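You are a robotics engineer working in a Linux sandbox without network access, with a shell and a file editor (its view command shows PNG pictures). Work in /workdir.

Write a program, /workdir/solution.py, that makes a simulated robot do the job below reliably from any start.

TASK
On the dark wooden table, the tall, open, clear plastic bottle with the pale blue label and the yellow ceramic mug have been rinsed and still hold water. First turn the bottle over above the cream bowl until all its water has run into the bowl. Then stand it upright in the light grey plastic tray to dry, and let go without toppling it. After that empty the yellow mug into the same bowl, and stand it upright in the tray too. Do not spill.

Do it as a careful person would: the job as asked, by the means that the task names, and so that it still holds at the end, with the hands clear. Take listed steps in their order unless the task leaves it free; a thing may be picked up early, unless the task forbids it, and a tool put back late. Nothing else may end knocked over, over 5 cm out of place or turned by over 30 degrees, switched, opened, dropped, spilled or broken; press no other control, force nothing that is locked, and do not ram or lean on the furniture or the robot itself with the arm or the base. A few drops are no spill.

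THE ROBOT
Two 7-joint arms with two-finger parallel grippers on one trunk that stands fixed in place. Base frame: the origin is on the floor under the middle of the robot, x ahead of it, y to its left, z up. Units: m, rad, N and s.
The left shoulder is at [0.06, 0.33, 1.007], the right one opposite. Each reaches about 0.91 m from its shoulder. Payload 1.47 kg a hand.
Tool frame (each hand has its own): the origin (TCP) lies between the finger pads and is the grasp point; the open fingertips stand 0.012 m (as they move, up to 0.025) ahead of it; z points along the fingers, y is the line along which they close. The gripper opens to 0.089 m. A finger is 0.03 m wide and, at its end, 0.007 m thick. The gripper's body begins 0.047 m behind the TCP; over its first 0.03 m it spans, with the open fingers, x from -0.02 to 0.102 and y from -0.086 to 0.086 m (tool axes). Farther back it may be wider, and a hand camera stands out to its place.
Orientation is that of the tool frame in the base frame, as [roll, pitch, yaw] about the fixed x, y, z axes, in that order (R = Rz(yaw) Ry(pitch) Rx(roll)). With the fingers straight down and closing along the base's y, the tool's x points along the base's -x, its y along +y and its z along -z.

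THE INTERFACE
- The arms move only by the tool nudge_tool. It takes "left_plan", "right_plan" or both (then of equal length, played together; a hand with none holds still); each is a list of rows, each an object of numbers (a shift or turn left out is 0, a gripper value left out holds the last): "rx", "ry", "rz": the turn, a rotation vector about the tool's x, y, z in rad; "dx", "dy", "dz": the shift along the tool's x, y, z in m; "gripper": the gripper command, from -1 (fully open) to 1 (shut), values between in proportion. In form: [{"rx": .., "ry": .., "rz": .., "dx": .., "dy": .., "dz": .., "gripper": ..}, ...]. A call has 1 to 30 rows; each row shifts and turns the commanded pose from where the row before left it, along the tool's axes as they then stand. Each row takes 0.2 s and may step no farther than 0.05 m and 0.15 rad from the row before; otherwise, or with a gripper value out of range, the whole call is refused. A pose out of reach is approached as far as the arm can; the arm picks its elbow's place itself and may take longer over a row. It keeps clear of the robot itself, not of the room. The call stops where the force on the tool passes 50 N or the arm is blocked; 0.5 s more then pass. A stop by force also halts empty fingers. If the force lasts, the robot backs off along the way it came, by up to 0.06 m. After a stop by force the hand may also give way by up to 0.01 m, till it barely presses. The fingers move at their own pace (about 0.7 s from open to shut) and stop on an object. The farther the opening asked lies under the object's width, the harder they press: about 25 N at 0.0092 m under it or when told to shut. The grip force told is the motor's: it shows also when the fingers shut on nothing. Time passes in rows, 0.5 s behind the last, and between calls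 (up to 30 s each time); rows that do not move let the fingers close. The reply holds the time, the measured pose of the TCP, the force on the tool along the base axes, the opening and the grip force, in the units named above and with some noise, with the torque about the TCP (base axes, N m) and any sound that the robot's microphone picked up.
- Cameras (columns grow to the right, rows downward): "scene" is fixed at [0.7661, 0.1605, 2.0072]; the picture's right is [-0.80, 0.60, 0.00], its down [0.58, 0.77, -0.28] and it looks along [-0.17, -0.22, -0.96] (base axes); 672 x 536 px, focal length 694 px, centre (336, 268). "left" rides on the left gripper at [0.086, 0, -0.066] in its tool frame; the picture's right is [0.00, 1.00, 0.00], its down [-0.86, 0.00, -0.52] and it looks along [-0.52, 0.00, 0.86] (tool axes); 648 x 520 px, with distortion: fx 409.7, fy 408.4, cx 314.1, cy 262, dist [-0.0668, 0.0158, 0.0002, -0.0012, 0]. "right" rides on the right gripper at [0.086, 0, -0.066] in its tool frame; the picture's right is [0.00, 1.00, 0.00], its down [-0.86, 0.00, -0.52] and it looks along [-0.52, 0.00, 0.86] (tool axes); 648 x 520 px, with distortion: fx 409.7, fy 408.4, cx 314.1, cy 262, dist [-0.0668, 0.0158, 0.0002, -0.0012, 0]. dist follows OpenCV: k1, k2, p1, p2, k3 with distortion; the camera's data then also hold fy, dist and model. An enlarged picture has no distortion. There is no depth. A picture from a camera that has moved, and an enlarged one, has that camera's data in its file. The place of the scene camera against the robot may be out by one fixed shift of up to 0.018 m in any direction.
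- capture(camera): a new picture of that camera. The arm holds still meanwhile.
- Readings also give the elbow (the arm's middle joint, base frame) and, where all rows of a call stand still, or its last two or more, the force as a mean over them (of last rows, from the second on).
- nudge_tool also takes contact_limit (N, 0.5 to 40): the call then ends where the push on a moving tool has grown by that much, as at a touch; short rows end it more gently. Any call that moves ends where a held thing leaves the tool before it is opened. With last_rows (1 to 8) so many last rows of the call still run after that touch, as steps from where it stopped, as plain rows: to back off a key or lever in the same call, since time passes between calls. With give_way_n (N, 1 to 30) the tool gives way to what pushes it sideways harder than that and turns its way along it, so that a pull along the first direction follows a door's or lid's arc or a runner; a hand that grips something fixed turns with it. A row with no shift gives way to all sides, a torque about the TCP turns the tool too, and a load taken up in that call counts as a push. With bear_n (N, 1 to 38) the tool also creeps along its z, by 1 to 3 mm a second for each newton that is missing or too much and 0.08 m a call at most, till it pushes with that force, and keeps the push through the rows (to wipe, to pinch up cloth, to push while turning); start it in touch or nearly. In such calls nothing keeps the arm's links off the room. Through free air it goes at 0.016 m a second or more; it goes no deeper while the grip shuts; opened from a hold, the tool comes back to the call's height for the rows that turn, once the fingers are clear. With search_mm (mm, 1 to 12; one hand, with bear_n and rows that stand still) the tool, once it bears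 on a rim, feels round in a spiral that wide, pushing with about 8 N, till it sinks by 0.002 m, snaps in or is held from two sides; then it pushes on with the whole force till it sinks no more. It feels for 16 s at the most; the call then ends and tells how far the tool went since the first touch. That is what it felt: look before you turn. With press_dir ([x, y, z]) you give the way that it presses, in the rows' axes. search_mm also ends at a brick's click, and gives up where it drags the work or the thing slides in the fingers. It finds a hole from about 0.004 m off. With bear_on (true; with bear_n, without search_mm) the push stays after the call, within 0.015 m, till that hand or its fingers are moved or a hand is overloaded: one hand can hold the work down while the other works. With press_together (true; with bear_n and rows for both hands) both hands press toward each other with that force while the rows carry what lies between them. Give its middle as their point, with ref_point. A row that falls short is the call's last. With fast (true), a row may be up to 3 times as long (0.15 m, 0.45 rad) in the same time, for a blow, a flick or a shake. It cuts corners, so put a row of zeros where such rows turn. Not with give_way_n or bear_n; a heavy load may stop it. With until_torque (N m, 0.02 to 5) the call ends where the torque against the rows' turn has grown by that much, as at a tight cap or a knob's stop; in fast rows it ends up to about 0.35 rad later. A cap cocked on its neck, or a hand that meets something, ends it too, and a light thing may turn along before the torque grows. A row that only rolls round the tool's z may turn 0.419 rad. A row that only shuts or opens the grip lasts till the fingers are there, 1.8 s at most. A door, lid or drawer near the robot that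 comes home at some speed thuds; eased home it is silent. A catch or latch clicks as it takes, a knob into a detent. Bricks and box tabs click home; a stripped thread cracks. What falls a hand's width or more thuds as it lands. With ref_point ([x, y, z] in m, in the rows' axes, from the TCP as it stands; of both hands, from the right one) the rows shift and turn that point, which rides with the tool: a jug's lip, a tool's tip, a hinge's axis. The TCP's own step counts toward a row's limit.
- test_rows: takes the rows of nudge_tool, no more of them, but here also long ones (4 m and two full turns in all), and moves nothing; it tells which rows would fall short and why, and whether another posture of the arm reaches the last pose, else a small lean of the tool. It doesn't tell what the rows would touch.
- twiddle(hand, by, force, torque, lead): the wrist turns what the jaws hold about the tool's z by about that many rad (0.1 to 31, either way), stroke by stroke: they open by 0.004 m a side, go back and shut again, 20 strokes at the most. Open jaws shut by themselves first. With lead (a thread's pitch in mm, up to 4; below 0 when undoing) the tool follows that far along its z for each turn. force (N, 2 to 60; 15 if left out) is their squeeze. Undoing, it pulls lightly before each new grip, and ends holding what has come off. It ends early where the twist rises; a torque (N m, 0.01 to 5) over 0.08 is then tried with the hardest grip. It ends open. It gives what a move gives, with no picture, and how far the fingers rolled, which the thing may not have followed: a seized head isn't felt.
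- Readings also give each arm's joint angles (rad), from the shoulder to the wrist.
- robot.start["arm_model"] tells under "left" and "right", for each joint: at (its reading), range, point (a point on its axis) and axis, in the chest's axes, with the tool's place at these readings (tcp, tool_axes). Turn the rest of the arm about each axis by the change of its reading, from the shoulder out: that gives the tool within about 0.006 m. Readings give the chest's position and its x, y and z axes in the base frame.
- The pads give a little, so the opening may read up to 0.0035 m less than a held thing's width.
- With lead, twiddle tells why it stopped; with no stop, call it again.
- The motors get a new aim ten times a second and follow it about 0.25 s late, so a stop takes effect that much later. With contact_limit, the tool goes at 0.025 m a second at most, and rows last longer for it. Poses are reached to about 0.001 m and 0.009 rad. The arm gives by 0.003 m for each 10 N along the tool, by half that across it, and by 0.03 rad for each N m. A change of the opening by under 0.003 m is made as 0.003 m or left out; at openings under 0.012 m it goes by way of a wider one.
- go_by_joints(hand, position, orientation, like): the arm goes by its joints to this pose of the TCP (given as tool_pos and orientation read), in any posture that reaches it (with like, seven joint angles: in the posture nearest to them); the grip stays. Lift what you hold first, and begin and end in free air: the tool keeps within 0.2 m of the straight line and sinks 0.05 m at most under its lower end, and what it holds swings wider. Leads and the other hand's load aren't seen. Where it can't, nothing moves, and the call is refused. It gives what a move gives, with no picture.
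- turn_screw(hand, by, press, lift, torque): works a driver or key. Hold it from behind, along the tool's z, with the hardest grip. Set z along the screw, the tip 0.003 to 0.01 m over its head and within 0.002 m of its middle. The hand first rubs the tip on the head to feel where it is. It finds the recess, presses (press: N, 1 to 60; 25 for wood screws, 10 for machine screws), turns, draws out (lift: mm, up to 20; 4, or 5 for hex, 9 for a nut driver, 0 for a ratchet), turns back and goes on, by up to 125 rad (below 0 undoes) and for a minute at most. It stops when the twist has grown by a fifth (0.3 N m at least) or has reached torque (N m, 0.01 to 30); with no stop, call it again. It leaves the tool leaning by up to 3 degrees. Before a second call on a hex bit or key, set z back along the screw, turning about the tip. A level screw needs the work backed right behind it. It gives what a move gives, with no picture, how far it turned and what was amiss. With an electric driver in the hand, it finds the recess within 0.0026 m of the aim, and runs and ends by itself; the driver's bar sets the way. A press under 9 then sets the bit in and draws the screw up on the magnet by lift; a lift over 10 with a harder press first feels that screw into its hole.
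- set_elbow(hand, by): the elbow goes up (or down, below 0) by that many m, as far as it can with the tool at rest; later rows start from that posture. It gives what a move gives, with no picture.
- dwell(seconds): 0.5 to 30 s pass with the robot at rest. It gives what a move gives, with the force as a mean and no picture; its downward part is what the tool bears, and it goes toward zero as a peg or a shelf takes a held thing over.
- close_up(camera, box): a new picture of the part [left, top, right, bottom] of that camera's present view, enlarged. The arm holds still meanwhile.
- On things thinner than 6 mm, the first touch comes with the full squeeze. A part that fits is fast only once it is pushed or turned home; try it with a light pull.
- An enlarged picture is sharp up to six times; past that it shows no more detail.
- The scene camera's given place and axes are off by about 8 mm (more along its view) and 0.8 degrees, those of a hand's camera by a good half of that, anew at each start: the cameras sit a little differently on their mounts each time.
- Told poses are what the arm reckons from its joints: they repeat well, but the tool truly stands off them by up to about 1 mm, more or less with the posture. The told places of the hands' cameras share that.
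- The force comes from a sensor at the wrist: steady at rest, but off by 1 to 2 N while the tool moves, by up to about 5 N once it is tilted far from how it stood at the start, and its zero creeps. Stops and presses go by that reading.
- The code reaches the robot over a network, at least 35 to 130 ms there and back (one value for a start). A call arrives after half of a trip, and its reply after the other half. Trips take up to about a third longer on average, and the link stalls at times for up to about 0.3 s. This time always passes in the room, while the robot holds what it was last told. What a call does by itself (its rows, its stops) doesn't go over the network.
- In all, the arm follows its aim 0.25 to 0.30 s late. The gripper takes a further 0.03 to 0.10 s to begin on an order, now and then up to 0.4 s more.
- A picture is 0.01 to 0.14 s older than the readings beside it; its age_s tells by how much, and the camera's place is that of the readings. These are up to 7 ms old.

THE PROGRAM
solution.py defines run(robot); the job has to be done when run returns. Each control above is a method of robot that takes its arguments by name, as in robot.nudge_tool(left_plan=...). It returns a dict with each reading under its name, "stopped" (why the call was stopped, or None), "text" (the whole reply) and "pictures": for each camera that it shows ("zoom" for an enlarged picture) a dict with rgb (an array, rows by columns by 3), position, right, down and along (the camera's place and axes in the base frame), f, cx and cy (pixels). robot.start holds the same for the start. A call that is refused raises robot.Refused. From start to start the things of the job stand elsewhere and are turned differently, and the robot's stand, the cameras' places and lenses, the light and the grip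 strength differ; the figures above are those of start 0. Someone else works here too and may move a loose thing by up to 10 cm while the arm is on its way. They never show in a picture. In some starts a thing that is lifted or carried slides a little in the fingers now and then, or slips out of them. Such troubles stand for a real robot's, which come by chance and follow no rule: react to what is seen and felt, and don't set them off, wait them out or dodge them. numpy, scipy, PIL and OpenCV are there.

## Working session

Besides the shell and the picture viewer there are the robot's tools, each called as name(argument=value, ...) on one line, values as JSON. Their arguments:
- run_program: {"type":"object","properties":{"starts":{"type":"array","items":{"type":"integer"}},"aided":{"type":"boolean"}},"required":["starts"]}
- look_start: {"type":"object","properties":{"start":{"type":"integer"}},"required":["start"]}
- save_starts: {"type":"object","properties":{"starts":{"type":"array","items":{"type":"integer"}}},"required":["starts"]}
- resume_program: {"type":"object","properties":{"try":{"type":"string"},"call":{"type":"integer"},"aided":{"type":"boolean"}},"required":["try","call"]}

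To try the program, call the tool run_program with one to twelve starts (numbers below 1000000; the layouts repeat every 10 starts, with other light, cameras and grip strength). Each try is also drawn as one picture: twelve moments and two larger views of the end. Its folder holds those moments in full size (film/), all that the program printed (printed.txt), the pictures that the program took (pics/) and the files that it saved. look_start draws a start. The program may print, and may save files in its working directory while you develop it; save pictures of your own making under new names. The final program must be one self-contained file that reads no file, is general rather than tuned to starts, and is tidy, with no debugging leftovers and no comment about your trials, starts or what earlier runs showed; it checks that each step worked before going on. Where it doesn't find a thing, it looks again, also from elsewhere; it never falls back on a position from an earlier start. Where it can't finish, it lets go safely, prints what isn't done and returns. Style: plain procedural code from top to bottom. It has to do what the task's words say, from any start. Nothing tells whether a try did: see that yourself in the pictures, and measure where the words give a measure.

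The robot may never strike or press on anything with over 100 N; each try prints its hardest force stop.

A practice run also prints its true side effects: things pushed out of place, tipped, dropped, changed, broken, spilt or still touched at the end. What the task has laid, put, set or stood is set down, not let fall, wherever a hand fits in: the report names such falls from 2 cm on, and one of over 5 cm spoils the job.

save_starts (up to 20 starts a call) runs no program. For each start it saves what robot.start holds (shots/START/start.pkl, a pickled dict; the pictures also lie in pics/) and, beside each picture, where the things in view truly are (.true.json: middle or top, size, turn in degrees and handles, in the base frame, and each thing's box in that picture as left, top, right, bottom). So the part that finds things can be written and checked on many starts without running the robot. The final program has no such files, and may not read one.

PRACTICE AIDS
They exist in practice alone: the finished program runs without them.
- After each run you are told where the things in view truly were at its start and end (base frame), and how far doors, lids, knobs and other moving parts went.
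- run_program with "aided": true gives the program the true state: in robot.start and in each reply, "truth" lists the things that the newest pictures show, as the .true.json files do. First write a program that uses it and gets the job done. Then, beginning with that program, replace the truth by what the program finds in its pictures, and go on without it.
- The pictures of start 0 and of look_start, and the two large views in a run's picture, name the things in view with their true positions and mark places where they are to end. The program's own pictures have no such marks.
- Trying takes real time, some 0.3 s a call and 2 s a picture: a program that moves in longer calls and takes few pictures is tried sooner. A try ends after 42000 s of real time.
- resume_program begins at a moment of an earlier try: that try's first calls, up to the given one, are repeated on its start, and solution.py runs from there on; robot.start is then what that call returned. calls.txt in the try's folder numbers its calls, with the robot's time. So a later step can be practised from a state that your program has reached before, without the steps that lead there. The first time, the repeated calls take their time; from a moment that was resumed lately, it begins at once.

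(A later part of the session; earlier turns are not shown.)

```bash
cd /workdir/dev; cat p3_see.py
```

```text
# ---------------------------------------------------------------- seeing

# Weights on the logarithms of red, green and blue that take the wood to 0 and a thing to about 1.
COLOUR = {"bottle": (-2.2, 0.0, 2.2), "mug": (-0.3, 1.5, -1.2), "bowl": (-0.4, 0.3, 1.0), "tray": (-0.9, 0.2, 1.2)}
REACH_AREA = ((0.36, 0.96), (-0.6, 0.6))


def project(view, points):
    local = (points - view["pose"][:3, 3]) @ view["pose"][:3, :3]
    return local[..., :2] / np.maximum(local[..., 2:], 0.005) * np.diag(view["lens"])[:2] + view["lens"][:2, 2]


def sample(image, pixels):
    """The image's values at these pixels; NaN outside it."""
    flat = np.float32(pixels.reshape(-1, pixels.shape[-2], 2))
    values = cv2.remap(image, flat, None, cv2.INTER_LINEAR, borderValue=(np.nan,) * 3)
    return values.reshape(pixels.shape[:-1] + image.shape[2:])


def shadow_of(view, parts):
    """The pixels that convex parts cover."""
    mask = np.zeros(view["rgb"].shape[:2], np.uint8)
    for part in parts:
        ahead = part[(part - view["pose"][:3, 3]) @ view["pose"][:3, 2] > 0.025]
        if len(ahead):
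            cv2.fillConvexPoly(mask, cv2.convexHull(np.int32(project(view, ahead))), 1)
    return mask


def robot_parts(world, hand):
    parts = [carried(tool_pose(world, hand), part) for part in hand_parts(world["reading"][hand + "_opening"])]
    if hand in world["held"]:
        parts.append(carried(tool_pose(world, hand) @ world["hold"], vessel_points(world["held"][hand])))
    middles, radii = arm_balls(world["arms"][hand], joints_of(world, hand))
    return parts + [middle + radius * BALL for middle, radius in zip(middles, radii)]


def look(world, camera, masked=HANDS):
    """A new picture without distortion. Its tint is its colour against the wood's; NaN where a masked arm shows."""
    picture = world["robot"].capture(camera=camera)["pictures"][camera]
    lens = np.array([[picture["f"], 0, picture["cx"]], [0, picture.get("fy", picture["f"]), picture["cy"]], [0, 0, 1]])
    told = frame(picture["position"], np.column_stack([picture[axis] for axis in ("right", "down", "along")]))
    rgb = cv2.undistort(picture["rgb"], lens, np.array(picture.get("dist", np.zeros(5)), float))
    view = {"camera": camera, "rgb": rgb, "lens": lens, "told": told, "pose": told @ world["mount"][camera]}
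    tint = cv2.GaussianBlur(np.log(np.float32(rgb) + 8), (0, 0), 0.7)
    hidden = shadow_of(view, [part for hand in masked for part in robot_parts(world, hand)])
    tint[cv2.dilate(hidden, np.ones((11, 11), np.uint8)) > 0] = np.nan
    if camera not in world["wood"]:
        table = spots_in((0.55, 0.9), (-0.35, 0.4), 0.01)
        world["wood"][camera] = np.nanmedian(sample(tint, project(view, table)), 0)
    view["tint"] = tint - world["wood"][camera]
    for _ in range(2):
        wood = view["tint"][bare_wood(view)]
        if len(wood) > 15000:
            view["tint"] -= np.median(wood[::7], 0)
    return view


def bare_wood(view):
    tint = cv2.GaussianBlur(view["tint"], (0, 0), 1.5)
    light = tint.mean(2)
    return (np.abs(tint - light[..., None]).max(2) < 0.11) & (np.abs(light) < 0.45)


def spots_in(x_span, y_span, step):
    return np.stack(np.meshgrid(np.arange(*x_span, step), np.arange(*y_span, step), TABLE_Z), -1).reshape(-1, 3)


def body_points(name):
    """Points whose convex hull is a thing's outline."""
    if name == "tray":
        rim = circle(TRAY_CORNER, TRAY_HEIGHT, 16) @ turn(UP * np.pi / 16)
        rim[:, :2] += np.sign(rim[:, :2]) * (TRAY_HALF - TRAY_CORNER)
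        return np.vstack([rim, rim - 0.003 * UP, rim * [*(1 - TRAY_TAPER / TRAY_HALF), 0]])
    profile = PROFILE[name][:-1] if name == "bottle" else PROFILE[name]
    return np.vstack([circle(radius, height, 48) for radius, height in profile])


def outline(view, body, pose, count):
    """Evenly spread points of a convex body that lie on its outline, and the outline's normals there."""
    pixels = project(view, carried(pose, body))
    hull = cv2.convexHull(np.float32(pixels), returnPoints=False)[:, 0]
    edges = pixels[np.roll(hull, -1)] - pixels[hull]
    lengths = np.linalg.norm(edges, axis=1)
    ends = np.cumsum(lengths)
    along = (np.arange(count) + 0.5) / count * ends[-1]
    edge = np.searchsorted(ends, along)
    share = ((ends[edge] - along) / lengths[edge])[:, None]
    points = share * body[hull[edge]] + (1 - share) * body[np.roll(hull, -1)[edge]]
    return points, edges[edge, ::-1] * [1, -1] / lengths[edge, None]


def pixels_per_metre(view, points):
    return view["lens"][0, 0] / np.maximum((points - view["pose"][:3, 3]) @ view["pose"][:3, 2], 0.02)


def outline_score(view, shade, points, normals, gap):
    """How well outlines (one in each row of points) part a thing's colour from its surroundings."""
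    pixels = project(view, points)
    offset = (1 + gap * pixels_per_metre(view, points))[..., None] * normals
    inside, outside = sample(shade, pixels - offset), sample(shade, pixels + offset)
    step = np.minimum(np.clip(inside - outside, -0.3, 0.6), inside)
    return np.nansum(step, -1) / np.maximum(np.isfinite(step).sum(-1), 0.7 * len(normals))


def edge_offsets(shade, pixels, normals, reach):
    """How far along each normal the shade falls off, and by how much."""
    offsets = np.arange(-np.ceil(reach) - 2, np.ceil(reach) + 2.1, 0.25)
    profile = sample(shade, pixels[:, None] + offsets[:, None] * normals[:, None])
    fall, offsets = profile[:, :-12] - profile[:, 12:], offsets[6:-6]
    best = np.argmax(np.nan_to_num(fall) * np.exp(-0.5 * (offsets / reach) ** 2), 1)
    weights = np.maximum(np.nan_to_num(fall), 1e-3) ** 3 * (np.abs(offsets - offsets[best, None]) < 1.6)
    strength = np.where(np.isfinite(profile).all(1), fall[np.arange(len(best)), best], np.nan)
    return weights @ offsets / weights.sum(1), strength


def fit_outline(view, shade, contour, pose, freedom, reach):
    """Fit a pose to the edges in a picture, where blur may swell an outline by a pixel or so.

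    contour gives the outline for a pose; each row of freedom is a shift and a turn, in the thing's own
    axes, that it may make. Returns the pose, the share of the outline in view and the share of that on an edge.
    """
    def moved(amounts):
        return pose @ frame(amounts[1:] @ freedom[:, :3], turn(amounts[1:] @ freedom[:, 3:]))

    amounts = np.zeros(1 + len(freedom))
    for span in (reach, reach / 2, reach / 3, 0.0):
        points, normals = contour(moved(amounts))
        placed = carried(moved(amounts), points)
        pixels, scale = project(view, placed), np.median(pixels_per_metre(view, placed))
        offsets, strength = edge_offsets(shade, pixels, normals, 2 + span * scale)
        weight = np.clip(np.nan_to_num(strength) / 0.3, 0, 1) * (strength > 0.08)
        edges = pixels + offsets[:, None] * normals

        def misses(amounts):
            gaps = ((project(view, carried(moved(amounts), points)) - edges) * normals).sum(1)
            return weight * (gaps + 1.5 * np.tanh(amounts[0] / 5))

        amounts = least_squares(lambda amounts: np.append(misses(amounts), 0.3 * amounts), amounts,
                                loss="cauchy", f_scale=0.7 + span * scale / 4, max_nfev=12).x
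    on_edge = (weight > 0) & (np.abs(misses(amounts)) < weight * (0.9 + 0.0005 * scale))
    in_view = np.isfinite(strength)
    return moved(amounts), in_view.mean(), on_edge.sum() / max(in_view.sum(), 1)


def calibrate_hand_camera(world, hand, views):
    """Work out how the camera really sits on its mount, from where the open fingers show."""
    view, tool = views[-1], tool_pose(world, hand)
    brightest = np.max([np.float32(other["rgb"]) for other in views], 0).mean(2)
    shade = 0.5 + 2 * (world["wood"][hand].mean() - cv2.GaussianBlur(np.log(brightest + 8), (0, 0), 0.7))
    inner = world["reading"][hand + "_opening"] / 2
    pad = box((-0.015, 0.015), (inner, inner + 0.007), (-0.03, 0.012), step=0.05)

    def contour(pose):
        points, normals = map(np.vstack, zip(*[outline(view, pad * [1, side, 1], pose, 90) for side in (-1, 1)]))
        tips = points[:, 2] > np.where(points[:, 0] > 0, -0.003, -0.016)
        return points[tips], normals[tips]

    shifts = np.mgrid[-12:13, -12:13, -12:13].reshape(3, -1).T * 0.001
    points, normals = contour(tool)
    scores = outline_score(view, shade, carried(tool, points + shifts[:, None]), normals, 0.0005)
    guess = tool @ frame(shifts[scores.argmax()])
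    seen, _, agreement = fit_outline(view, shade, contour, guess, 0.01 * np.eye(6)[:3], 0.001)
    if agreement > 0.5:
        world["mount"][hand][:3, 3] += (tool[:3, 3] - seen[:3, 3]) @ view["told"][:3, :3]
    for other in views:
        other["pose"] = other["told"] @ world["mount"][hand]


def shade_of(view, name):
    return view["tint"] @ np.float32(COLOUR[name])


def search(view, name, area, foot):
    """The likeliest places of an upright thing in an area of the table, best first."""
    shade, body, found = shade_of(view, name), body_points(name), []
    step = 0.008 if name == "tray" else 0.005
    tile = spots_in((-0.06, 0.059), (-0.06, 0.059), step) * [1, 1, 0]
    for middle in spots_in(*[(low + 0.06, high + 0.059) for low, high in area], 0.12) + (foot - TABLE_Z) * UP:
        if (middle - view["pose"][:3, 3]) @ view["pose"][:3, 2] < 0.06:
            continue
        best = []
        for pose in upright(middle, np.arange(0, np.pi, np.pi / 20) if name == "tray" else np.zeros(1)):
            points, normals = outline(view, body, pose, 48)
            scores = outline_score(view, shade, carried(pose, points) + tile[:, None], normals, 0.7 * step)
            best.append((scores.max(), frame(tile[scores.argmax()]) @ pose))
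        found.append(max(best, key=lambda entry: entry[0]))
    return [pose for score, pose in sorted(found, key=lambda entry: -entry[0])[:5] if score > 0.1]


def ring_shows(view, pose):
    """How much of the white ring round the bottle's neck shows; None if it is out of view or seen edge on."""
    light, line = view["tint"].mean(2), (np.linalg.inv(pose) @ view["pose"])[:3, 3] - NECK_RING[1] * UP
    rings = np.array([circle(NECK_RING[0] + wider, NECK_RING[1], 36) for wider in np.linspace(-0.006, 0.006, 13)])
    values = sample(light, project(view, carried(pose, rings)))
    values = values[:, np.isfinite(values).all(0)]
    if values.shape[1] < 24 or line[2] < 0.4 * np.linalg.norm(line):
        return None
    return np.mean(values[3:10].max(0) > np.maximum(values[:3].min(0), values[10:].min(0)) + 0.08)


def handle_yaw(view, pose):
    """The way that the mug's handle points; None if it does not show."""
    shade = np.clip(shade_of(view, "mug"), 0, 0.6) - 0.25
    shade[cv2.dilate(shadow_of(view, [carried(pose, body_points("mug"))]), np.ones((3, 3), np.uint8)) > 0] = np.nan
    bow = np.vstack([np.linspace([a[0], 0, a[1]], [b[0], 0, b[1]], 6) for a, b in zip(HANDLE, HANDLE[1:])])
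    bow += 0.004 * (np.array([0.055, 0, 0.055]) - bow) / 0.03
    yaws = np.radians(np.arange(-180, 180, 2.0))
    scores = np.nansum(sample(shade, project(view, carried(upright(pose[:3, 3], yaws), bow))), 1) / len(bow)
    best = yaws[scores.argmax()]
    weights = np.maximum(scores - 0.6 * scores.max(), 0) * (np.abs(wrapped(yaws - best)) < 0.5)
    return best + weights @ wrapped(yaws - best) / weights.sum() if scores.max() > 0.06 else None


def water_level(view, pose):
    """How high the water stands in the bowl, by the dark line of its edge."""
    radius, height = np.array(PROFILE["bowl"][:-1]).T
    levels = np.arange(0.006, 0.04, 0.0005)
    rings = np.array([[circle(np.interp(level, height, radius) - inset, level, 40) for level in levels]
                      for inset in (0.0065, 0.002)])
    inside, outside = sample(view["tint"] @ np.float32([1.5, 0, -0.5]), project(view, carried(pose, rings)))
    steps = np.percentile(np.nan_to_num(outside - inside), 60, axis=1)
    return levels[steps.argmax()] if steps.max() > 0.1 else 0.0


def share_in_view(view, name, pose):
    points = outline(view, body_points(name), pose, 60)[0]
    return np.isfinite(sample(view["tint"], project(view, carried(pose, points)))).mean()


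def recognise(view, name, guess):
    """Fit a thing near a guessed pose. Returns how sure the fit is (0 to 1) and the pose."""
    body = body_points(name)
    freedom = np.diag([0.02, 0.02, 0, 0, 0, 0.2])[[0, 1, 5] if name == "tray" else [0, 1]]
    pose, in_view, agreement = fit_outline(view, shade_of(view, name), lambda pose: outline(view, body, pose, 120),
                                           guess, freedom, 0.006)
    points = outline(view, body, pose, 60)[0]
    inner = 0.88 * points + 0.12 * points.mean(0)
    filled = np.mean(sample(shade_of(view, name), project(view, carried(pose, inner))) > 0.4) / max(in_view, 0.01)
    sure = agreement * min(1.0, in_view / 0.6) * min(1.0, filled / 0.85)
    ring = ring_shows(view, pose) if name == "bottle" else None
    return sure if ring is None else min(1.0, sure * (0.4 + ring)), pose


def bottle_sag(view, tool, hold):
    """How far the bottle has sunk between the fingers, if that has brought its white ring into their camera's view."""
    sags, depths = np.mgrid[-20:71, -16:7:2].reshape(2, -1, 1, 1) * 0.001
    ring = carried(hold, circle(*NECK_RING, 90))
    bands = carried(tool, ring[np.argsort(ring[:, 2])[:28]] - sags * hold[:3, 2] + depths * UP)
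    light = np.array([sample(view["tint"].mean(2), project(view, bands + aside * view["pose"][:3, 1]))
                      for aside in (-0.0008, 0.0008, -0.004, 0.004)])
    scores = np.percentile(np.nan_to_num(light[:2].min(0) - light[2:].max(0)), 35, axis=1)
    return sags.flat[scores.argmax()] if scores.max() > 0.11 else None


def mug_sag(view, tool, hold):
    """How far the mug has sunk between the fingers, by its outline; None if their camera can't tell."""
    body, shade = carried(hold, body_points("mug")), np.minimum(shade_of(view, "mug"), 0.6)
    ways = np.array([-hold[:3, 2], UP])

    def score(pose):
        points, normals = outline(view, body, pose, 150)
        return outline_score(view, shade, carried(pose, points), normals, 0.001)

    guess = max(tool @ frame(np.mgrid[-20:45:2, -9:4:3].reshape(2, -1).T @ ways * 0.001), key=score)
    pose, in_view, agreement = fit_outline(view, shade, lambda pose: outline(view, body, pose, 200), guess,
                                           np.hstack([0.01 * ways, 0 * ways]), 0.003)
    return (np.linalg.inv(tool) @ pose)[0, 3] / ways[0, 0] if in_view > 0.3 and agreement > 0.45 else None


def raised_points(views):
    """Points of whatever stands up from the table, by matching the last view with the others, level by level."""
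    view, shape = views[-1], views[-1]["rgb"].shape[:2]
    eye, to_ray = view["pose"][:3, 3], view["pose"][:3, :3] @ np.linalg.inv(view["lens"])
    depths = 1 / np.linspace(1 / (eye[2] + 0.1), 1 / 0.17, 100)
    images = [other["tint"] - 0.7 * cv2.GaussianBlur(np.nan_to_num(other["tint"]), (0, 0), 6) for other in views]
    costs = np.empty((len(depths),) + shape, np.float32)
    for level, depth in enumerate(depths):
        misfits = []
        for other, image in zip(views[:-1], images):
            across = np.eye(3) - np.outer(eye - other["pose"][:3, 3], UP) / depth
            warp = other["lens"] @ other["pose"][:3, :3].T @ across @ to_ray
            warped = cv2.warpPerspective(image, warp, shape[::-1], flags=cv2.INTER_LINEAR | cv2.WARP_INVERSE_MAP,
                                         borderValue=(np.nan,) * 3)
            misfit = cv2.transform(np.fmin(np.abs(warped - images[-1]), 0.25), np.full((1, 3), 1 / 3))
            misfits.append(cv2.blur(misfit, (11, 11)))
        costs[level] = np.mean(np.sort(misfits, 0)[:-1], 0)
    heights, best, least = eye[2] - depths, costs.argmin(0), costs.min(0)
    rival = np.where(np.abs(np.arange(len(depths))[:, None, None] - best) > 6, costs, 1).min(0)
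    flat = costs[heights < TABLE_Z + 0.008].min(0)
    sure = (np.minimum(flat, rival) > 1.25 * least + 0.006) & (least < 0.06) & (heights[best] > TABLE_Z + 0.015)
    levels = np.int16(np.where(sure, best, -1))
    cv2.filterSpeckles(levels, -1, 120, 1)
    rows, columns = np.nonzero(levels >= 0)
    rays = np.column_stack([columns, rows, np.ones(len(rows))]) @ to_ray.T
    return eye - rays * (depths[best[rows, columns]] / rays[:, 2])[:, None]


def sightings(world, view, name, area):
    """Fits of a thing in one view, best first: at its last known place, else anywhere in an area."""
    others = [carried(pose, vessel_points(other)) for other, pose in world["things"].items()
              if other in GRIP and name not in GRIP and other not in world["held"].values()]
    view = dict(view, tint=np.where(shadow_of(view, others)[..., None], np.nan, view["tint"]))
    known = world["things"].get(name)
    fits = [] if known is None else [recognise(view, name, known)]
    if not fits or fits[0][0] < 0.7:
        fits += [recognise(view, name, guess) for guess in search(view, name, area, TABLE_Z)]
    return sorted(fits, key=lambda fit: -fit[0])


def agreed_place(world, views, name, area):
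    """The place of a thing that the views together are surest of, or None. Near cameras count most."""
    fits = [(*fit, view) for view in views for fit in sightings(world, view, name, area)[:1] if fit[0] > 0.45]
    groups = [[other for other in fits if apart(other[1], fit[1]) < 0.035] for fit in fits]
    group = max(groups, key=lambda group: sum(fit[0] for fit in group), default=[])
    if sum(fit[0] for fit in group) < 0.55:
        return None
    weights = [sure ** 2 / np.linalg.norm(view["pose"][:3, 3] - pose[:3, 3]) ** 4 for sure, pose, view in group]
    position = np.average([fit[1][:3, 3] for fit in group], 0, weights)
    yaw = heading(group[np.argmax(weights)][1][:3, 0])
    if name == "mug":
        yaws = [handle_yaw(view, pose) for _, pose, view in group]
        yaw = next((yaw for yaw in yaws if yaw is not None), None)
        if yaw is None and name in world["things"] and apart(world["things"][name], frame(position)) < 0.02:
            yaw = heading(world["things"][name][:3, 0])
    return None if yaw is None else upright(position, yaw)


def calibrate_scene_camera(world, view):
    """Shift and turn the scene camera a little, so that it sees the things where the hands' cameras do."""
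    fits = {name: sightings(world, view, name, REACH_AREA)[:1] for name in world["things"]}
    pairs = [(fit[1], world["things"][name], body_points(name).mean(0)) for name in fits for fit in fits[name]
             if fit[0] > 0.5 and apart(fit[1], world["things"][name]) < 0.045]
    seen, placed = (np.reshape([carried(pair[i], pair[2][None]) for pair in pairs], (-1, 3)) for i in (0, 1))

    def mount(amounts):
        return frame(0.012 * amounts[:3], turn(0.012 * amounts[3:]))

    def misses(amounts):
        expected = project(dict(view, pose=view["told"] @ mount(amounts)), placed)
        return np.append((expected - project(view, seen)) / 2, amounts)

    world["mount"]["scene"] = mount(least_squares(misses, np.zeros(6)).x)
    view["pose"] = view["told"] @ world["mount"]["scene"]
```

```bash
cd /workdir/dev; cat p4_plan.py; cat dbg.py; cat fault.py; cat ends.py; cat summ.py
```

```text
# ---------------------------------------------------------------- planning

MAP_CORNER, MAP_CELL, MAP_SHAPE = np.array([-0.15, -0.9]), 0.003, (480, 600)
MAP_SPOTS = np.dstack([np.dstack(np.indices(MAP_SHAPE)) * MAP_CELL + MAP_CORNER, np.full(MAP_SHAPE, TABLE_Z)])
MARGINS = (0.006, 0.012, 0.018, 0.03)
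YAWS = np.radians(np.arange(-120, 121, 7.5))
POUR_SIDES = np.radians([-105, -90, -75, -60, -45, 45, 60, 75, 90, 105])
GAPS = (0.025, 0.1)  # kept under a load on its way: the low one, or the high one where the arm needs more room
STAND_OFF, HOVER = 0.10, 0.04


def cells(points):
    index = np.clip(np.int32((points[..., :2] - MAP_CORNER) / MAP_CELL + 0.5), 0, np.array(MAP_SHAPE) - 1)
    return index[..., 0], index[..., 1]


def disc(radius):
    return cv2.getStructuringElement(cv2.MORPH_ELLIPSE, (2 * round(radius / MAP_CELL) + 1,) * 2)


def map_clutter(world, series, views):
    """The heights of the other things on the table, from series of neighbouring views and from single views."""
    known = [carried(pose, body_points(name) if name == "tray" else vessel_points(name))
             for name, pose in world["things"].items()]
    points = np.vstack([raised_points(neighbours) for neighbours in series])
    for view in views:
        empty = np.uint8(bare_wood(view)) | shadow_of(view, known)
        empty = cv2.erode(cv2.dilate(empty, np.ones((5, 5))), np.ones((11, 11)), borderValue=0)
        columns, rows = np.int32(np.clip(project(view, points), 0, np.array(empty.shape[::-1]) - 1)).T
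        points = points[empty[rows, columns] == 0]
    heights = np.zeros(MAP_SHAPE, np.float32)
    np.maximum.at(heights, cells(points), points[:, 2] - TABLE_Z)
    heights[cv2.dilate(height_map(dict(world, clutter=0 * heights)), disc(0.015)) > 0] = 0
    heights = cv2.dilate(cv2.morphologyEx(heights, cv2.MORPH_CLOSE, disc(0.03)), disc(0.006))
    world["clutter"] = heights * cv2.filterSpeckles(np.uint8(heights > 0), 0, 80, 0)[0]


def height_map(world, without=()):
    """How high things stand over each cell of the table."""
    heights = world["clutter"]
    for name in set(world["things"]) - set(without):
        pose = world["things"][name]
        x, y = np.moveaxis((MAP_SPOTS - pose[:3, 3]) @ pose[:3, :2], 2, 0)
        if name == "tray":
            inset = np.minimum(TRAY_HALF[0] - np.abs(x), TRAY_HALF[1] - np.abs(y))
            own = np.interp(inset, [0.0, 0.01, 0.02], [TRAY_HEIGHT, TRAY_HEIGHT, TRAY_FLOOR], left=0.0)
        else:
            radius, height = np.max(PROFILE[name], 0)
            handle = (name == "mug") & (np.abs(y) < 0.008) & (x > 0) & (x < np.max(HANDLE, 0)[0])
            own = (height + pose[2, 3] - TABLE_Z) * ((np.hypot(x, y) < radius) | handle)
        heights = np.maximum(heights, np.float32(own))
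    return heights


def headroom(heights, points, sideways):
    """The least height of each set of points over all that lies within some distance to their side."""
    return (points[..., 2] - TABLE_Z - cv2.dilate(heights, disc(sideways))[cells(points)]).min(-1)


def clearance(heights, routes, body):
    """The widest margin that a body keeps from everything along each route."""
    points, room = carried(np.float32(routes), np.float32(body)), np.zeros(len(routes))
    for margin in MARGINS:
        room[headroom(heights, points, margin).min(1) > margin] = margin
    return room


def hand_points(opening):
    return np.vstack(hand_parts(opening))


def load_points(world, hand):
    return np.vstack([hand_points(world["reading"][hand + "_opening"]),
                      carried(world["hold"], vessel_points(world["held"][hand]))])


def needed_lift(heights, routes, body, gap):
    """How far the poses of each route have to be raised, smoothly, for a body to keep a gap above all things."""
    lift = np.maximum(gap - headroom(heights, carried(np.float32(routes), np.float32(body)), 0.012), 0)
    return np.maximum(lift, cv2.blur(cv2.dilate(lift, np.ones((1, 3))), (3, 1)))


def carry_ways(world, hand, goals, gaps):
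    """Ways for the held vessel toward each goal, straight but arched over the things between; and their costs."""
    heights = height_map(world, world["held"].values())
    ways = blend(tool_pose(world, hand), goals, np.linspace(0, 1, 12))
    lift = needed_lift(heights + 0.015 * (heights > 0), ways, load_points(world, hand), gaps[:, None])
    return raised(ways, lift), 10 * lift.max(1)


def best_route(world, hand, routes, room, costs, test=True):
    """The index of the route that is cheapest, roomy and well within the arm's reach."""
    arm, heights = world["arms"][hand], height_map(world, world["held"].values())
    usable = np.flatnonzero((room > 0) & np.isfinite(costs))
    if len(usable):
        tracks, miss = rehearse(arm, joints_of(world, hand), routes[usable])
        middles, radii = arm_balls(arm, tracks)
        arm_room = np.min([headroom(heights, middles[:, :, i], radius + 0.01) - radius
                           for i, radius in enumerate(radii)], 0)
        spare, steps = joint_room(arm, tracks), np.abs(np.diff(tracks, axis=1)).max(2)
        tightness = 0.01 / room[usable] + 30 * np.maximum(0.02 - arm_room, 0) + 0.1 / np.maximum(spare, 0.01)
        effort = (steps ** 2).sum(1) + 0.03 * ((tracks[:, -1] - REST) ** 2).sum(1)
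        total = costs[usable] + tightness + effort
        total[(miss > 0.002) | (spare < 0.08) | (arm_room < 0) | (steps.max(1) > 0.7)] = np.inf
        world["debug"] = dict(usable=usable, total=total, tracks=tracks, miss=miss, spare=spare, arm_room=arm_room, steps=steps, room=room, costs=costs)
        for index in usable[np.argsort(total)[:min(8, np.isfinite(total).sum())]]:
            rows = rows_between(np.concatenate([tool_pose(world, hand)[None], routes[index]]))
            if not test or "short" not in world["robot"].test_rows(**{hand + "_plan": rows})["text"]:
                world["debug"]["best"] = int(np.flatnonzero(usable == index)[0])
                return index
    raise OutOfReach(f"the {hand} arm has no clear way")


def rest_joints(arm, hand):
    return rehearse(arm, REST, leg(forward(arm, REST)[0], home_pose(hand), 4)[None])[0][0, -1]


def plan_home(world, hand):
    """A way from a high pose to where the hand waits, which unwinds the arm if it can."""
    arm, tool = world["arms"][hand], tool_pose(world, hand)
    unwinding = forward(arm, np.linspace(joints_of(world, hand), rest_joints(arm, hand), 25)[1:])[0]
    routes = np.stack([unwinding, at_height(unwinding, np.maximum(unwinding[:, 2, 3], tool[2, 3].clip(max=TRAVEL_Z))),
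                       leg(tool, home_pose(hand), 24)])
    room = clearance(height_map(world), routes, hand_points(FULL_OPENING))
    return routes[best_route(world, hand, routes, room, np.array([0.0, 0.0, 0.5]))]


def plan_retreat(world, hand):
    """A way for the open hand to draw back from whatever is near, and to rise."""
    tool, backs = tool_pose(world, hand), np.array([STAND_OFF, 0.06, 0.0])
    away = backed(tool, backs)
    routes = through(tool, (away, 4), (at_height(away, max(TRAVEL_Z, tool[2, 3])), 6))
    room = clearance(height_map(world, GRIP), routes[:, 1:], hand_points(FULL_OPENING))
    return routes[best_route(world, hand, routes, np.maximum(room, 0.001), -20 * backs)]


def grip_pose(name, pose, yaw):
    height, dip, short = GRIP[name]
    return backed(level_hand(pose[:3, 3] + height * UP, yaw, dip), short)


def plan_grasp(world, hand, name, test=True):
    """The way to a spot in front of a vessel, and the heading from which to take it."""
    pose, body = world["things"][name], hand_points(FULL_OPENING)
    yaw, swoop = (grid.ravel() for grid in np.meshgrid(YAWS, [0.0, 0.08, 0.16]))
    grip = grip_pose(name, pose, yaw)
    near = backed(grip, STAND_OFF)
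    routes = through(tool_pose(world, hand), (at_height(backed(near, swoop), TRAVEL_Z), 10), (near, 10),
                     (grip, 4), (raised(grip, CARRY[name]), 4))
    room = np.minimum(clearance(height_map(world), routes[:, :20], body),
                      clearance(height_map(world, [name]), routes[:, 20:], body))
    handle_aside = np.abs(wrapped(heading(pose[:3, 0]) - yaw)) > np.radians(50)
    best = best_route(world, hand, routes, room, np.where(handle_aside & (name == "mug"), np.inf, 0.0), test)
    return routes[best, :20], yaw[best]


def plan_pour(world, hand, name):
    """The way to the bowl's side, and the poses that tip the vessel over its lip, as low as all things allow."""
    yaw, side, gap = (grid.ravel() for grid in np.meshgrid(YAWS, POUR_SIDES, GAPS))
    hold, tilts = world["hold"], np.linspace(0, FLOW[name][2], 18)
    way = upright([0, 0, 0], yaw + side)[:, None, :3, :3]
    spout = side - heading((level_hand([0, 0, 0], 0.0, GRIP[name][1]) @ hold)[:3, 0])
    radius, height = PROFILE[name][-1]
    lip = upright([0, 0, 0], spout) @ frame([radius, 0, height])
    beside = PROFILE["bowl"][-1][0] + 0.025 + np.max(PROFILE[name], 0)[0] - radius
    short = np.interp(tilts, [0, FLOW[name][0] - 0.2], [beside, 0.022])[:, None]
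    aim = world["things"]["bowl"][:3, 3] + (PROFILE["bowl"][-1][1] + 0.015) * UP - short * way[..., 0]
    tools = frame(aim, way @ turn(np.outer(tilts, [0, 1, 0]))) @ np.linalg.inv(hold @ lip)[:, None]

    heights, body = height_map(world, [name]), load_points(world, hand)
    lift = needed_lift(heights, tools, body, 0.01) + np.interp(tilts, [0, FLOW[name][0]], [CARRY[name] - 0.01, 0])
    tools = raised(tools, lift)

    ways, costs = carry_ways(world, hand, tools[:, 0], gap)
    flowing = (tilts > FLOW[name][0]) & (tilts < FLOW[name][1])
    costs += 50 * lift[:, flowing].mean(1) + 5 * lift[:, -1] + 10 * lift[:, 0]
    costs[(lift[:, flowing].mean(1) > 0.07) | ((name == "mug") & (np.abs(wrapped(spout)) < 1.2))] = np.inf
    best = best_route(world, hand, np.concatenate([ways, tools], 1), clearance(heights, ways, body), costs)
    world["debug"].update(yaw=yaw[best], side=side[best], lift=lift[best], foot=(np.concatenate([ways, tools], 1)[best] @ hold)[:, 2, 3] - TABLE_Z)
    return ways[best], tools[best], tilts


def plan_set_down(world, hand, name, spots, spot_costs):
    """The way to a pose over one of the spots, where the vessel can be lowered and left; and how it will stand."""
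    spot, yaw, gap = (grid.ravel() for grid in np.meshgrid(np.arange(len(spots)), YAWS, GAPS))
    hold = world["hold"]
    stands = upright(spots[spot], yaw + heading((level_hand([0, 0, 0], 0.0, GRIP[name][1]) @ hold)[:3, 0]))
    heights, shape = height_map(world, [name]), carried(stands, vessel_points(name))
    leeway = np.zeros(len(stands))
    for margin in MARGINS:
        leeway[headroom(heights, shape, margin) > -0.002] = margin

    tools = stands @ np.linalg.inv(hold)
    ways, costs = carry_ways(world, hand, raised(tools, CARRY[name]), gap)
    away = backed(tools, STAND_OFF)
    routes = np.concatenate([ways, through(ways[:, -1], (raised(tools, max(CARRY[name], HOVER)), 2), (tools, 4),
                                           (away, 4), (at_height(away, TRAVEL_Z), 6))], 1)
    room = np.min([leeway, clearance(heights, routes, hand_points(FULL_OPENING)),
                   clearance(heights, routes[:, :14], carried(hold, vessel_points(name)))], 0)
    best = best_route(world, hand, routes, room, costs + spot_costs[spot] + 0.01 / np.maximum(leeway, 0.001))
    world["debug"].update(yaw=yaw[best], spot=spot[best], foot=(routes[best, :14] @ hold)[:, 2, 3] - TABLE_Z)
    return routes[best, :14], stands[best]


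def tray_spots(world, name):
    """Spots on the tray's floor, and their costs: the first vessel leaves the end nearest to the second free."""
    tray = world["things"]["tray"]
    reach = TRAY_HALF - 0.035 - PROFILE[name][1][0]
    spots = carried(tray, np.array([[x * reach[0], y * reach[1], TRAY_FLOOR] for x in (-1, 1) for y in (-1, 0, 1)]))
    if name == "mug":
        return spots, np.zeros(len(spots))
    shoulder = world["arms"]["left" if world["things"]["mug"][1, 3] > 0 else "right"]["point"][1]
    return spots, -30 * np.linalg.norm(spots - shoulder, axis=1)
# ---- development wrapper
import pickle,time as _time
np.set_printoptions(precision=3,suppress=True,linewidth=200)
_KEY={'bottle':'rubbing alcohol bottle','mug':'yellow mug','bowl':'prep bowl','tray':'takeout tray'}
_D=dict(n=0,truth={},world=None,log=open('log.txt','w'))
def _p(*a): print(*a,file=_D['log'],flush=True)
def _true(name):
    t=_D['truth'].get(_KEY[name])
    if t: return upright([t['centre'][0],t['centre'][1],t['foot_top_z'][0]],np.radians(t['yaw']))@frame([-0.0195*(name=='mug'),0,0])
class _Proxy:
    def __init__(s,r): s.r=r; s.start=r.start; s.Refused=r.Refused
    def __getattr__(s,k):
        def call(**kw):
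            w=_D['world']; pred=None
            if k=='nudge_tool' and w:
                h='left' if 'left_plan' in kw else 'right'
            out=getattr(s.r,k)(**kw); _D['n']+=1
            for t in out.get('truth') or []: _D['truth'][t['name']]=t
            if k=='capture':
                cam=kw['camera']
                pickle.dump((out['pictures'][cam],out.get('truth'),{a:b for a,b in w['reading'].items() if a!='pictures'},{a:w.get(a) for a in('mount','wood','things','held','hold')}),open(f"c{_D['n']:03d}_{cam}.pkl",'wb'))
            if k=='nudge_tool':
                extra=''
                if h in w['held'] and out.get('truth'):
                    n=w['held'][h]; t=[t for t in out['truth'] if t['name']==_KEY[n]]
                    if t:
                        T=frame(out[h+'_tool_pos'],Rotation.from_euler('xyz',out[h+'_orientation']).as_matrix()); V=T@w['hold']; c=carried(V,np.array([[0.0195*(n=='mug'),0,PROFILE[n][-1][1]/2]]))[0]
                        extra=f" inhand {(np.array(t[0]['centre'])-c)@T[:3,:3]*1000} tilt {t[0]['tilt']} vs {np.degrees(tilt_of(V)):.0f}"
                sound=[l for l in out['text'].split('\n') if 'sound' in l or 'hear' in l]
                _p(f"{_D['n']:3d} t{out['time']:.0f} {h[0]} {len(kw[h+'_plan'])} {np.array(out[h+'_tool_pos'])} q{np.round(out[h+'_joint angles'],1)} F{out[h+'_ft_force']} op {out[h+'_opening']} {out[h+'_gripper_force']}",out['stopped'] or '',extra,*sound)
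            if k=='test_rows' and 'short' in out['text']: _p('   test:',out['text'][:200])
            return out
        return call
def _wrap(name,after=None):
    f=globals()[name]
    def g(*a,**k):
        if a and isinstance(a[0],dict) and 'robot' in a[0] and _D['world'] is None: _D['world']=a[0]
        t0=_time.process_time()
        try: r=f(*a,**k)
        except Trouble as e: _p(f'  !! {name}',[x for x in a if isinstance(x,str)],e); raise
        if after: after(r,_time.process_time()-t0,*a,**k)
        return r
    globals()[name]=g
def _loc(r,dt,w,name,*a,**k):
    T=_true(name); _p(f"  == {name} {w['things'][name][:3,3]} yaw {np.degrees(heading(w['things'][name][:3,0])):.0f}",'' if T is None else f"err {(w['things'][name][:2,3]-T[:2,3])*1000}",f'call {_D["n"]} {dt:.1f}s')
def _sur(r,dt,w,**k):
    for n in _KEY: _loc(r,dt,w,n)
    pickle.dump((w['clutter'],w['things']),open('map.pkl','wb'))
def _plan(tag):
    def f(r,dt,w,*a,**k):
        d=w['debug']; b=d['best']; i=d['usable'][b]; q=d['tracks'][b]
        _p(f"  ## {tag} {[x for x in a if isinstance(x,str)]} n{np.isfinite(d['total']).sum()} tot {d['total'][b]:.1f} room {d['room'][i]:.3f} arm {d['arm_room'][b]:.3f} spare {d['spare'][b]:.2f} step {d['steps'][b].max():.2f}",{x:np.round(np.degrees(d[x])) for x in('yaw','side') if x in d},(d['lift'][7:]*1000).astype(int) if 'lift' in d else '',f'{dt:.1f}s')
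        if 'foot' in d: _p('      foot',(d['foot'][:22]*1000).astype(int))
        _p('      q',*[f'{j}:{q[j].round(1)}' for j in dict(grasp=(9,19,27),pour=(11,29),set=(13,17,27),home=(23,))[tag]])
    return f
_wrap('locate',_loc); _wrap('survey',_sur); _wrap('plan_grasp',_plan('grasp')); _wrap('plan_pour',_plan('pour')); _wrap('plan_set_down',_plan('set')); _wrap('plan_home',_plan('home'))
_wrap('sightings',lambda r,dt,w,v,n,a:_p('     sight',n,v['camera'],[f"{s:.2f} {p[:2,3]}" for s,p in r[:2]]))
_wrap('calibrate_hand_camera',lambda r,dt,w,h,v:_p('  cal',h,r,w['mount'][h][:3,3]*1000))
for _n in('grasp','lift_vessel','pour','stand_in_tray','put_aside','set_down'): _wrap(_n,(lambda n:lambda r,dt,*a,**k:_p(f'  ** {n} done, call',_D['n']))(_n))
_wrap('water_rose',lambda r,dt,w,n:_p('  ~~ water',n,r,w['levels']))
_wrap('approach')
_wrap('move')
for _n in('bottle_sag','mug_sag'): _wrap(_n,(lambda n:lambda r,dt,*a:_p(f'  ~hold {n}',r and round(r*1000)))(_n))
_run=run
def run(robot): _run(_Proxy(robot))
# ---- fault injection for development
import os
_F=dict(mode=None,seen={},blind=0)
def _once(key):
    _F['seen'][key]=_F['seen'].get(key,0)+1
    return _F['seen'][key]==1
def _before(name,fn):
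    f=globals()[name]
    def g(*a,**k):
        r=fn(*a,**k)
        return f(*a,**k) if r is None else r[0]
    globals()[name]=g
def _false(w,name,dx,dy,yaw=0.0,blind=0):
    w['things'][name]=frame([dx,dy,0])@w['things'][name]@frame(rotation=turn(UP*yaw)); _F['blind']=blind
    _p(f'  !! FAULT belief of {name} off by',dx,dy,yaw,'blind',blind)
def _regrip(w,hand,name,rise):
    r=w['robot']; T=tool_pose(w,hand); key=hand+'_plan'
    r.nudge_tool(**{key:[{'gripper':-1.0},{},{}]})
    r.nudge_tool(**{key:rows_between(raised(T,np.linspace(0,rise,9)))})
    w['reading']=r.nudge_tool(**{key:[{'gripper':1.0},{},{},{}]})
    _p(f'  !! FAULT {name} regripped higher by',rise)
def _g(w,hand,name,test=True):
    if test and _F['mode']=='move' and _once('g'+name):
        _false(w,name,*dict(bottle=(-0.07,0.05),mug=(0.0,-0.045,0.4,2))[name])
    if test and _F['mode']=='late' and _once('g'+name):
        _false(w,name,*dict(bottle=(0.0,0.05,0,3),mug=(-0.09,0.0,0,4))[name])
    if test and _F['mode']=='blob' and name=='mug' and _once('g'+name):
        w['clutter'][np.linalg.norm(MAP_SPOTS-w['things']['mug'][:3,3],axis=2)<0.07]=0.1; _p('  !! FAULT blob')
_before('plan_grasp',_g)
def _pp(w,hand,name):
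    if _F['mode']=='move' and _once('p'+name): _false(w,'bowl',*dict(bottle=(-0.08,0.04),mug=(-0.03,-0.06,0,1))[name])
    if _F['mode']=='late' and _once('p'+name): _false(w,'bowl',*dict(bottle=(-0.05,0.03,0,2),mug=(0.04,-0.06,0,2))[name])
_before('plan_pour',_pp)
def _ts(w,name):
    if _F['mode']=='move' and name=='bottle' and _once('t'+name): _false(w,'tray',-0.06,-0.06,0.3)
    if _F['mode']=='late' and name=='bottle' and _once('t'+name): _false(w,'tray',0.0,-0.07,0.0,1)
_before('tray_spots',_ts)
def _si(w,name,first='scene'):
    if _F['blind']>0:
        _F['blind']-=1; return [(w['things'][name],[])]
_before('sight',_si)
def _lv(w,hand,name):
    if (_F['mode'],name) in(('slide','bottle'),('slip','mug')) and _once('r'+name): _regrip(w,hand,name,dict(bottle=0.022,mug=0.017)[name])
_before('lift_vessel',_lv)
def _po(w,hand,name):
    if (_F['mode'],name) in(('slip','bottle'),('slide','mug')) and _once('r'+name):
        T=tool_pose(w,hand); move(w,hand,raised(T,0.0005-CARRY[name]),0.06); _regrip(w,hand,name,dict(bottle=0.045,mug=0.022)[name]); move(w,hand,T,0.06)
_before('pour',_po)
def _lt(w,hand):
    if _F['mode']=='slip' and w['held'][hand]=='mug' and _once('l'): _p('  !! FAULT false touch'); return [tool_pose(w,hand)[2,3]]
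_before('lower_to_touch',_lt)
_run2=run
def run(robot):
    _p('cwd',os.getcwd())
    key=tuple(np.round(robot.start['pictures']['scene']['position'],3))
    _F['mode']=MODES.get(key); _p('  !! MODE',_F['mode'])
    _run2(robot)
import cv2,numpy as np,glob,sys
ims=[]
for d in sorted(glob.glob(f'/workdir/runs/{sys.argv[1]}_start*'),key=lambda d:int(d.split('start')[-1])):
    f=cv2.imread(d+'/film.png'); im=f[640:900,711:1141].copy(); cv2.putText(im,d.split('start')[-1],(340,250),0,0.6,(255,255,255),2); ims.append(im)
ims+=[ims[0]*0]*(-len(ims)%3)
cv2.imwrite('/workdir/view/s1.png',np.vstack([np.hstack(ims[k:k+3]) for k in range(0,len(ims),3)]))
import sys,re,glob
for d in [a for a in sys.argv[1:] if a!='-v']:
    print('=====',d)
    try: print(open(d+'/printed.txt').read().strip()[-400:])
    except Exception as e: print(e)
    last=None
    for l in open(d+'/log.txt'):
        l=l.rstrip()
        if '!!' in l or '~~' in l or 'test:' in l or 'sound' in l or 'hear' in l: print(re.sub(r'np.float64','',l)[:170])
        elif '##' in l and 'home' not in l and '-v' in sys.argv: print(re.sub(r'np.float64','',l)[:190])
        m=re.search(r'inhand \[(.*?)\] tilt (\d+) vs (\d+)',l)
        if m:
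            v=[float(x) for x in m.group(1).split()]
            if max(map(abs,v))>5 or abs(int(m.group(2))-int(m.group(3)))>4:
                if last is None or max(abs(a-b) for a,b in zip(v,last))>2.5: print(l[:10],l[l.index(' op '):][:20],m.group(0)); last=v
        m=re.search(r'== (\w+) .*err \[(.*?)\]',l)
        if m and max(abs(float(x)) for x in m.group(2).split())>12: print(l)
```

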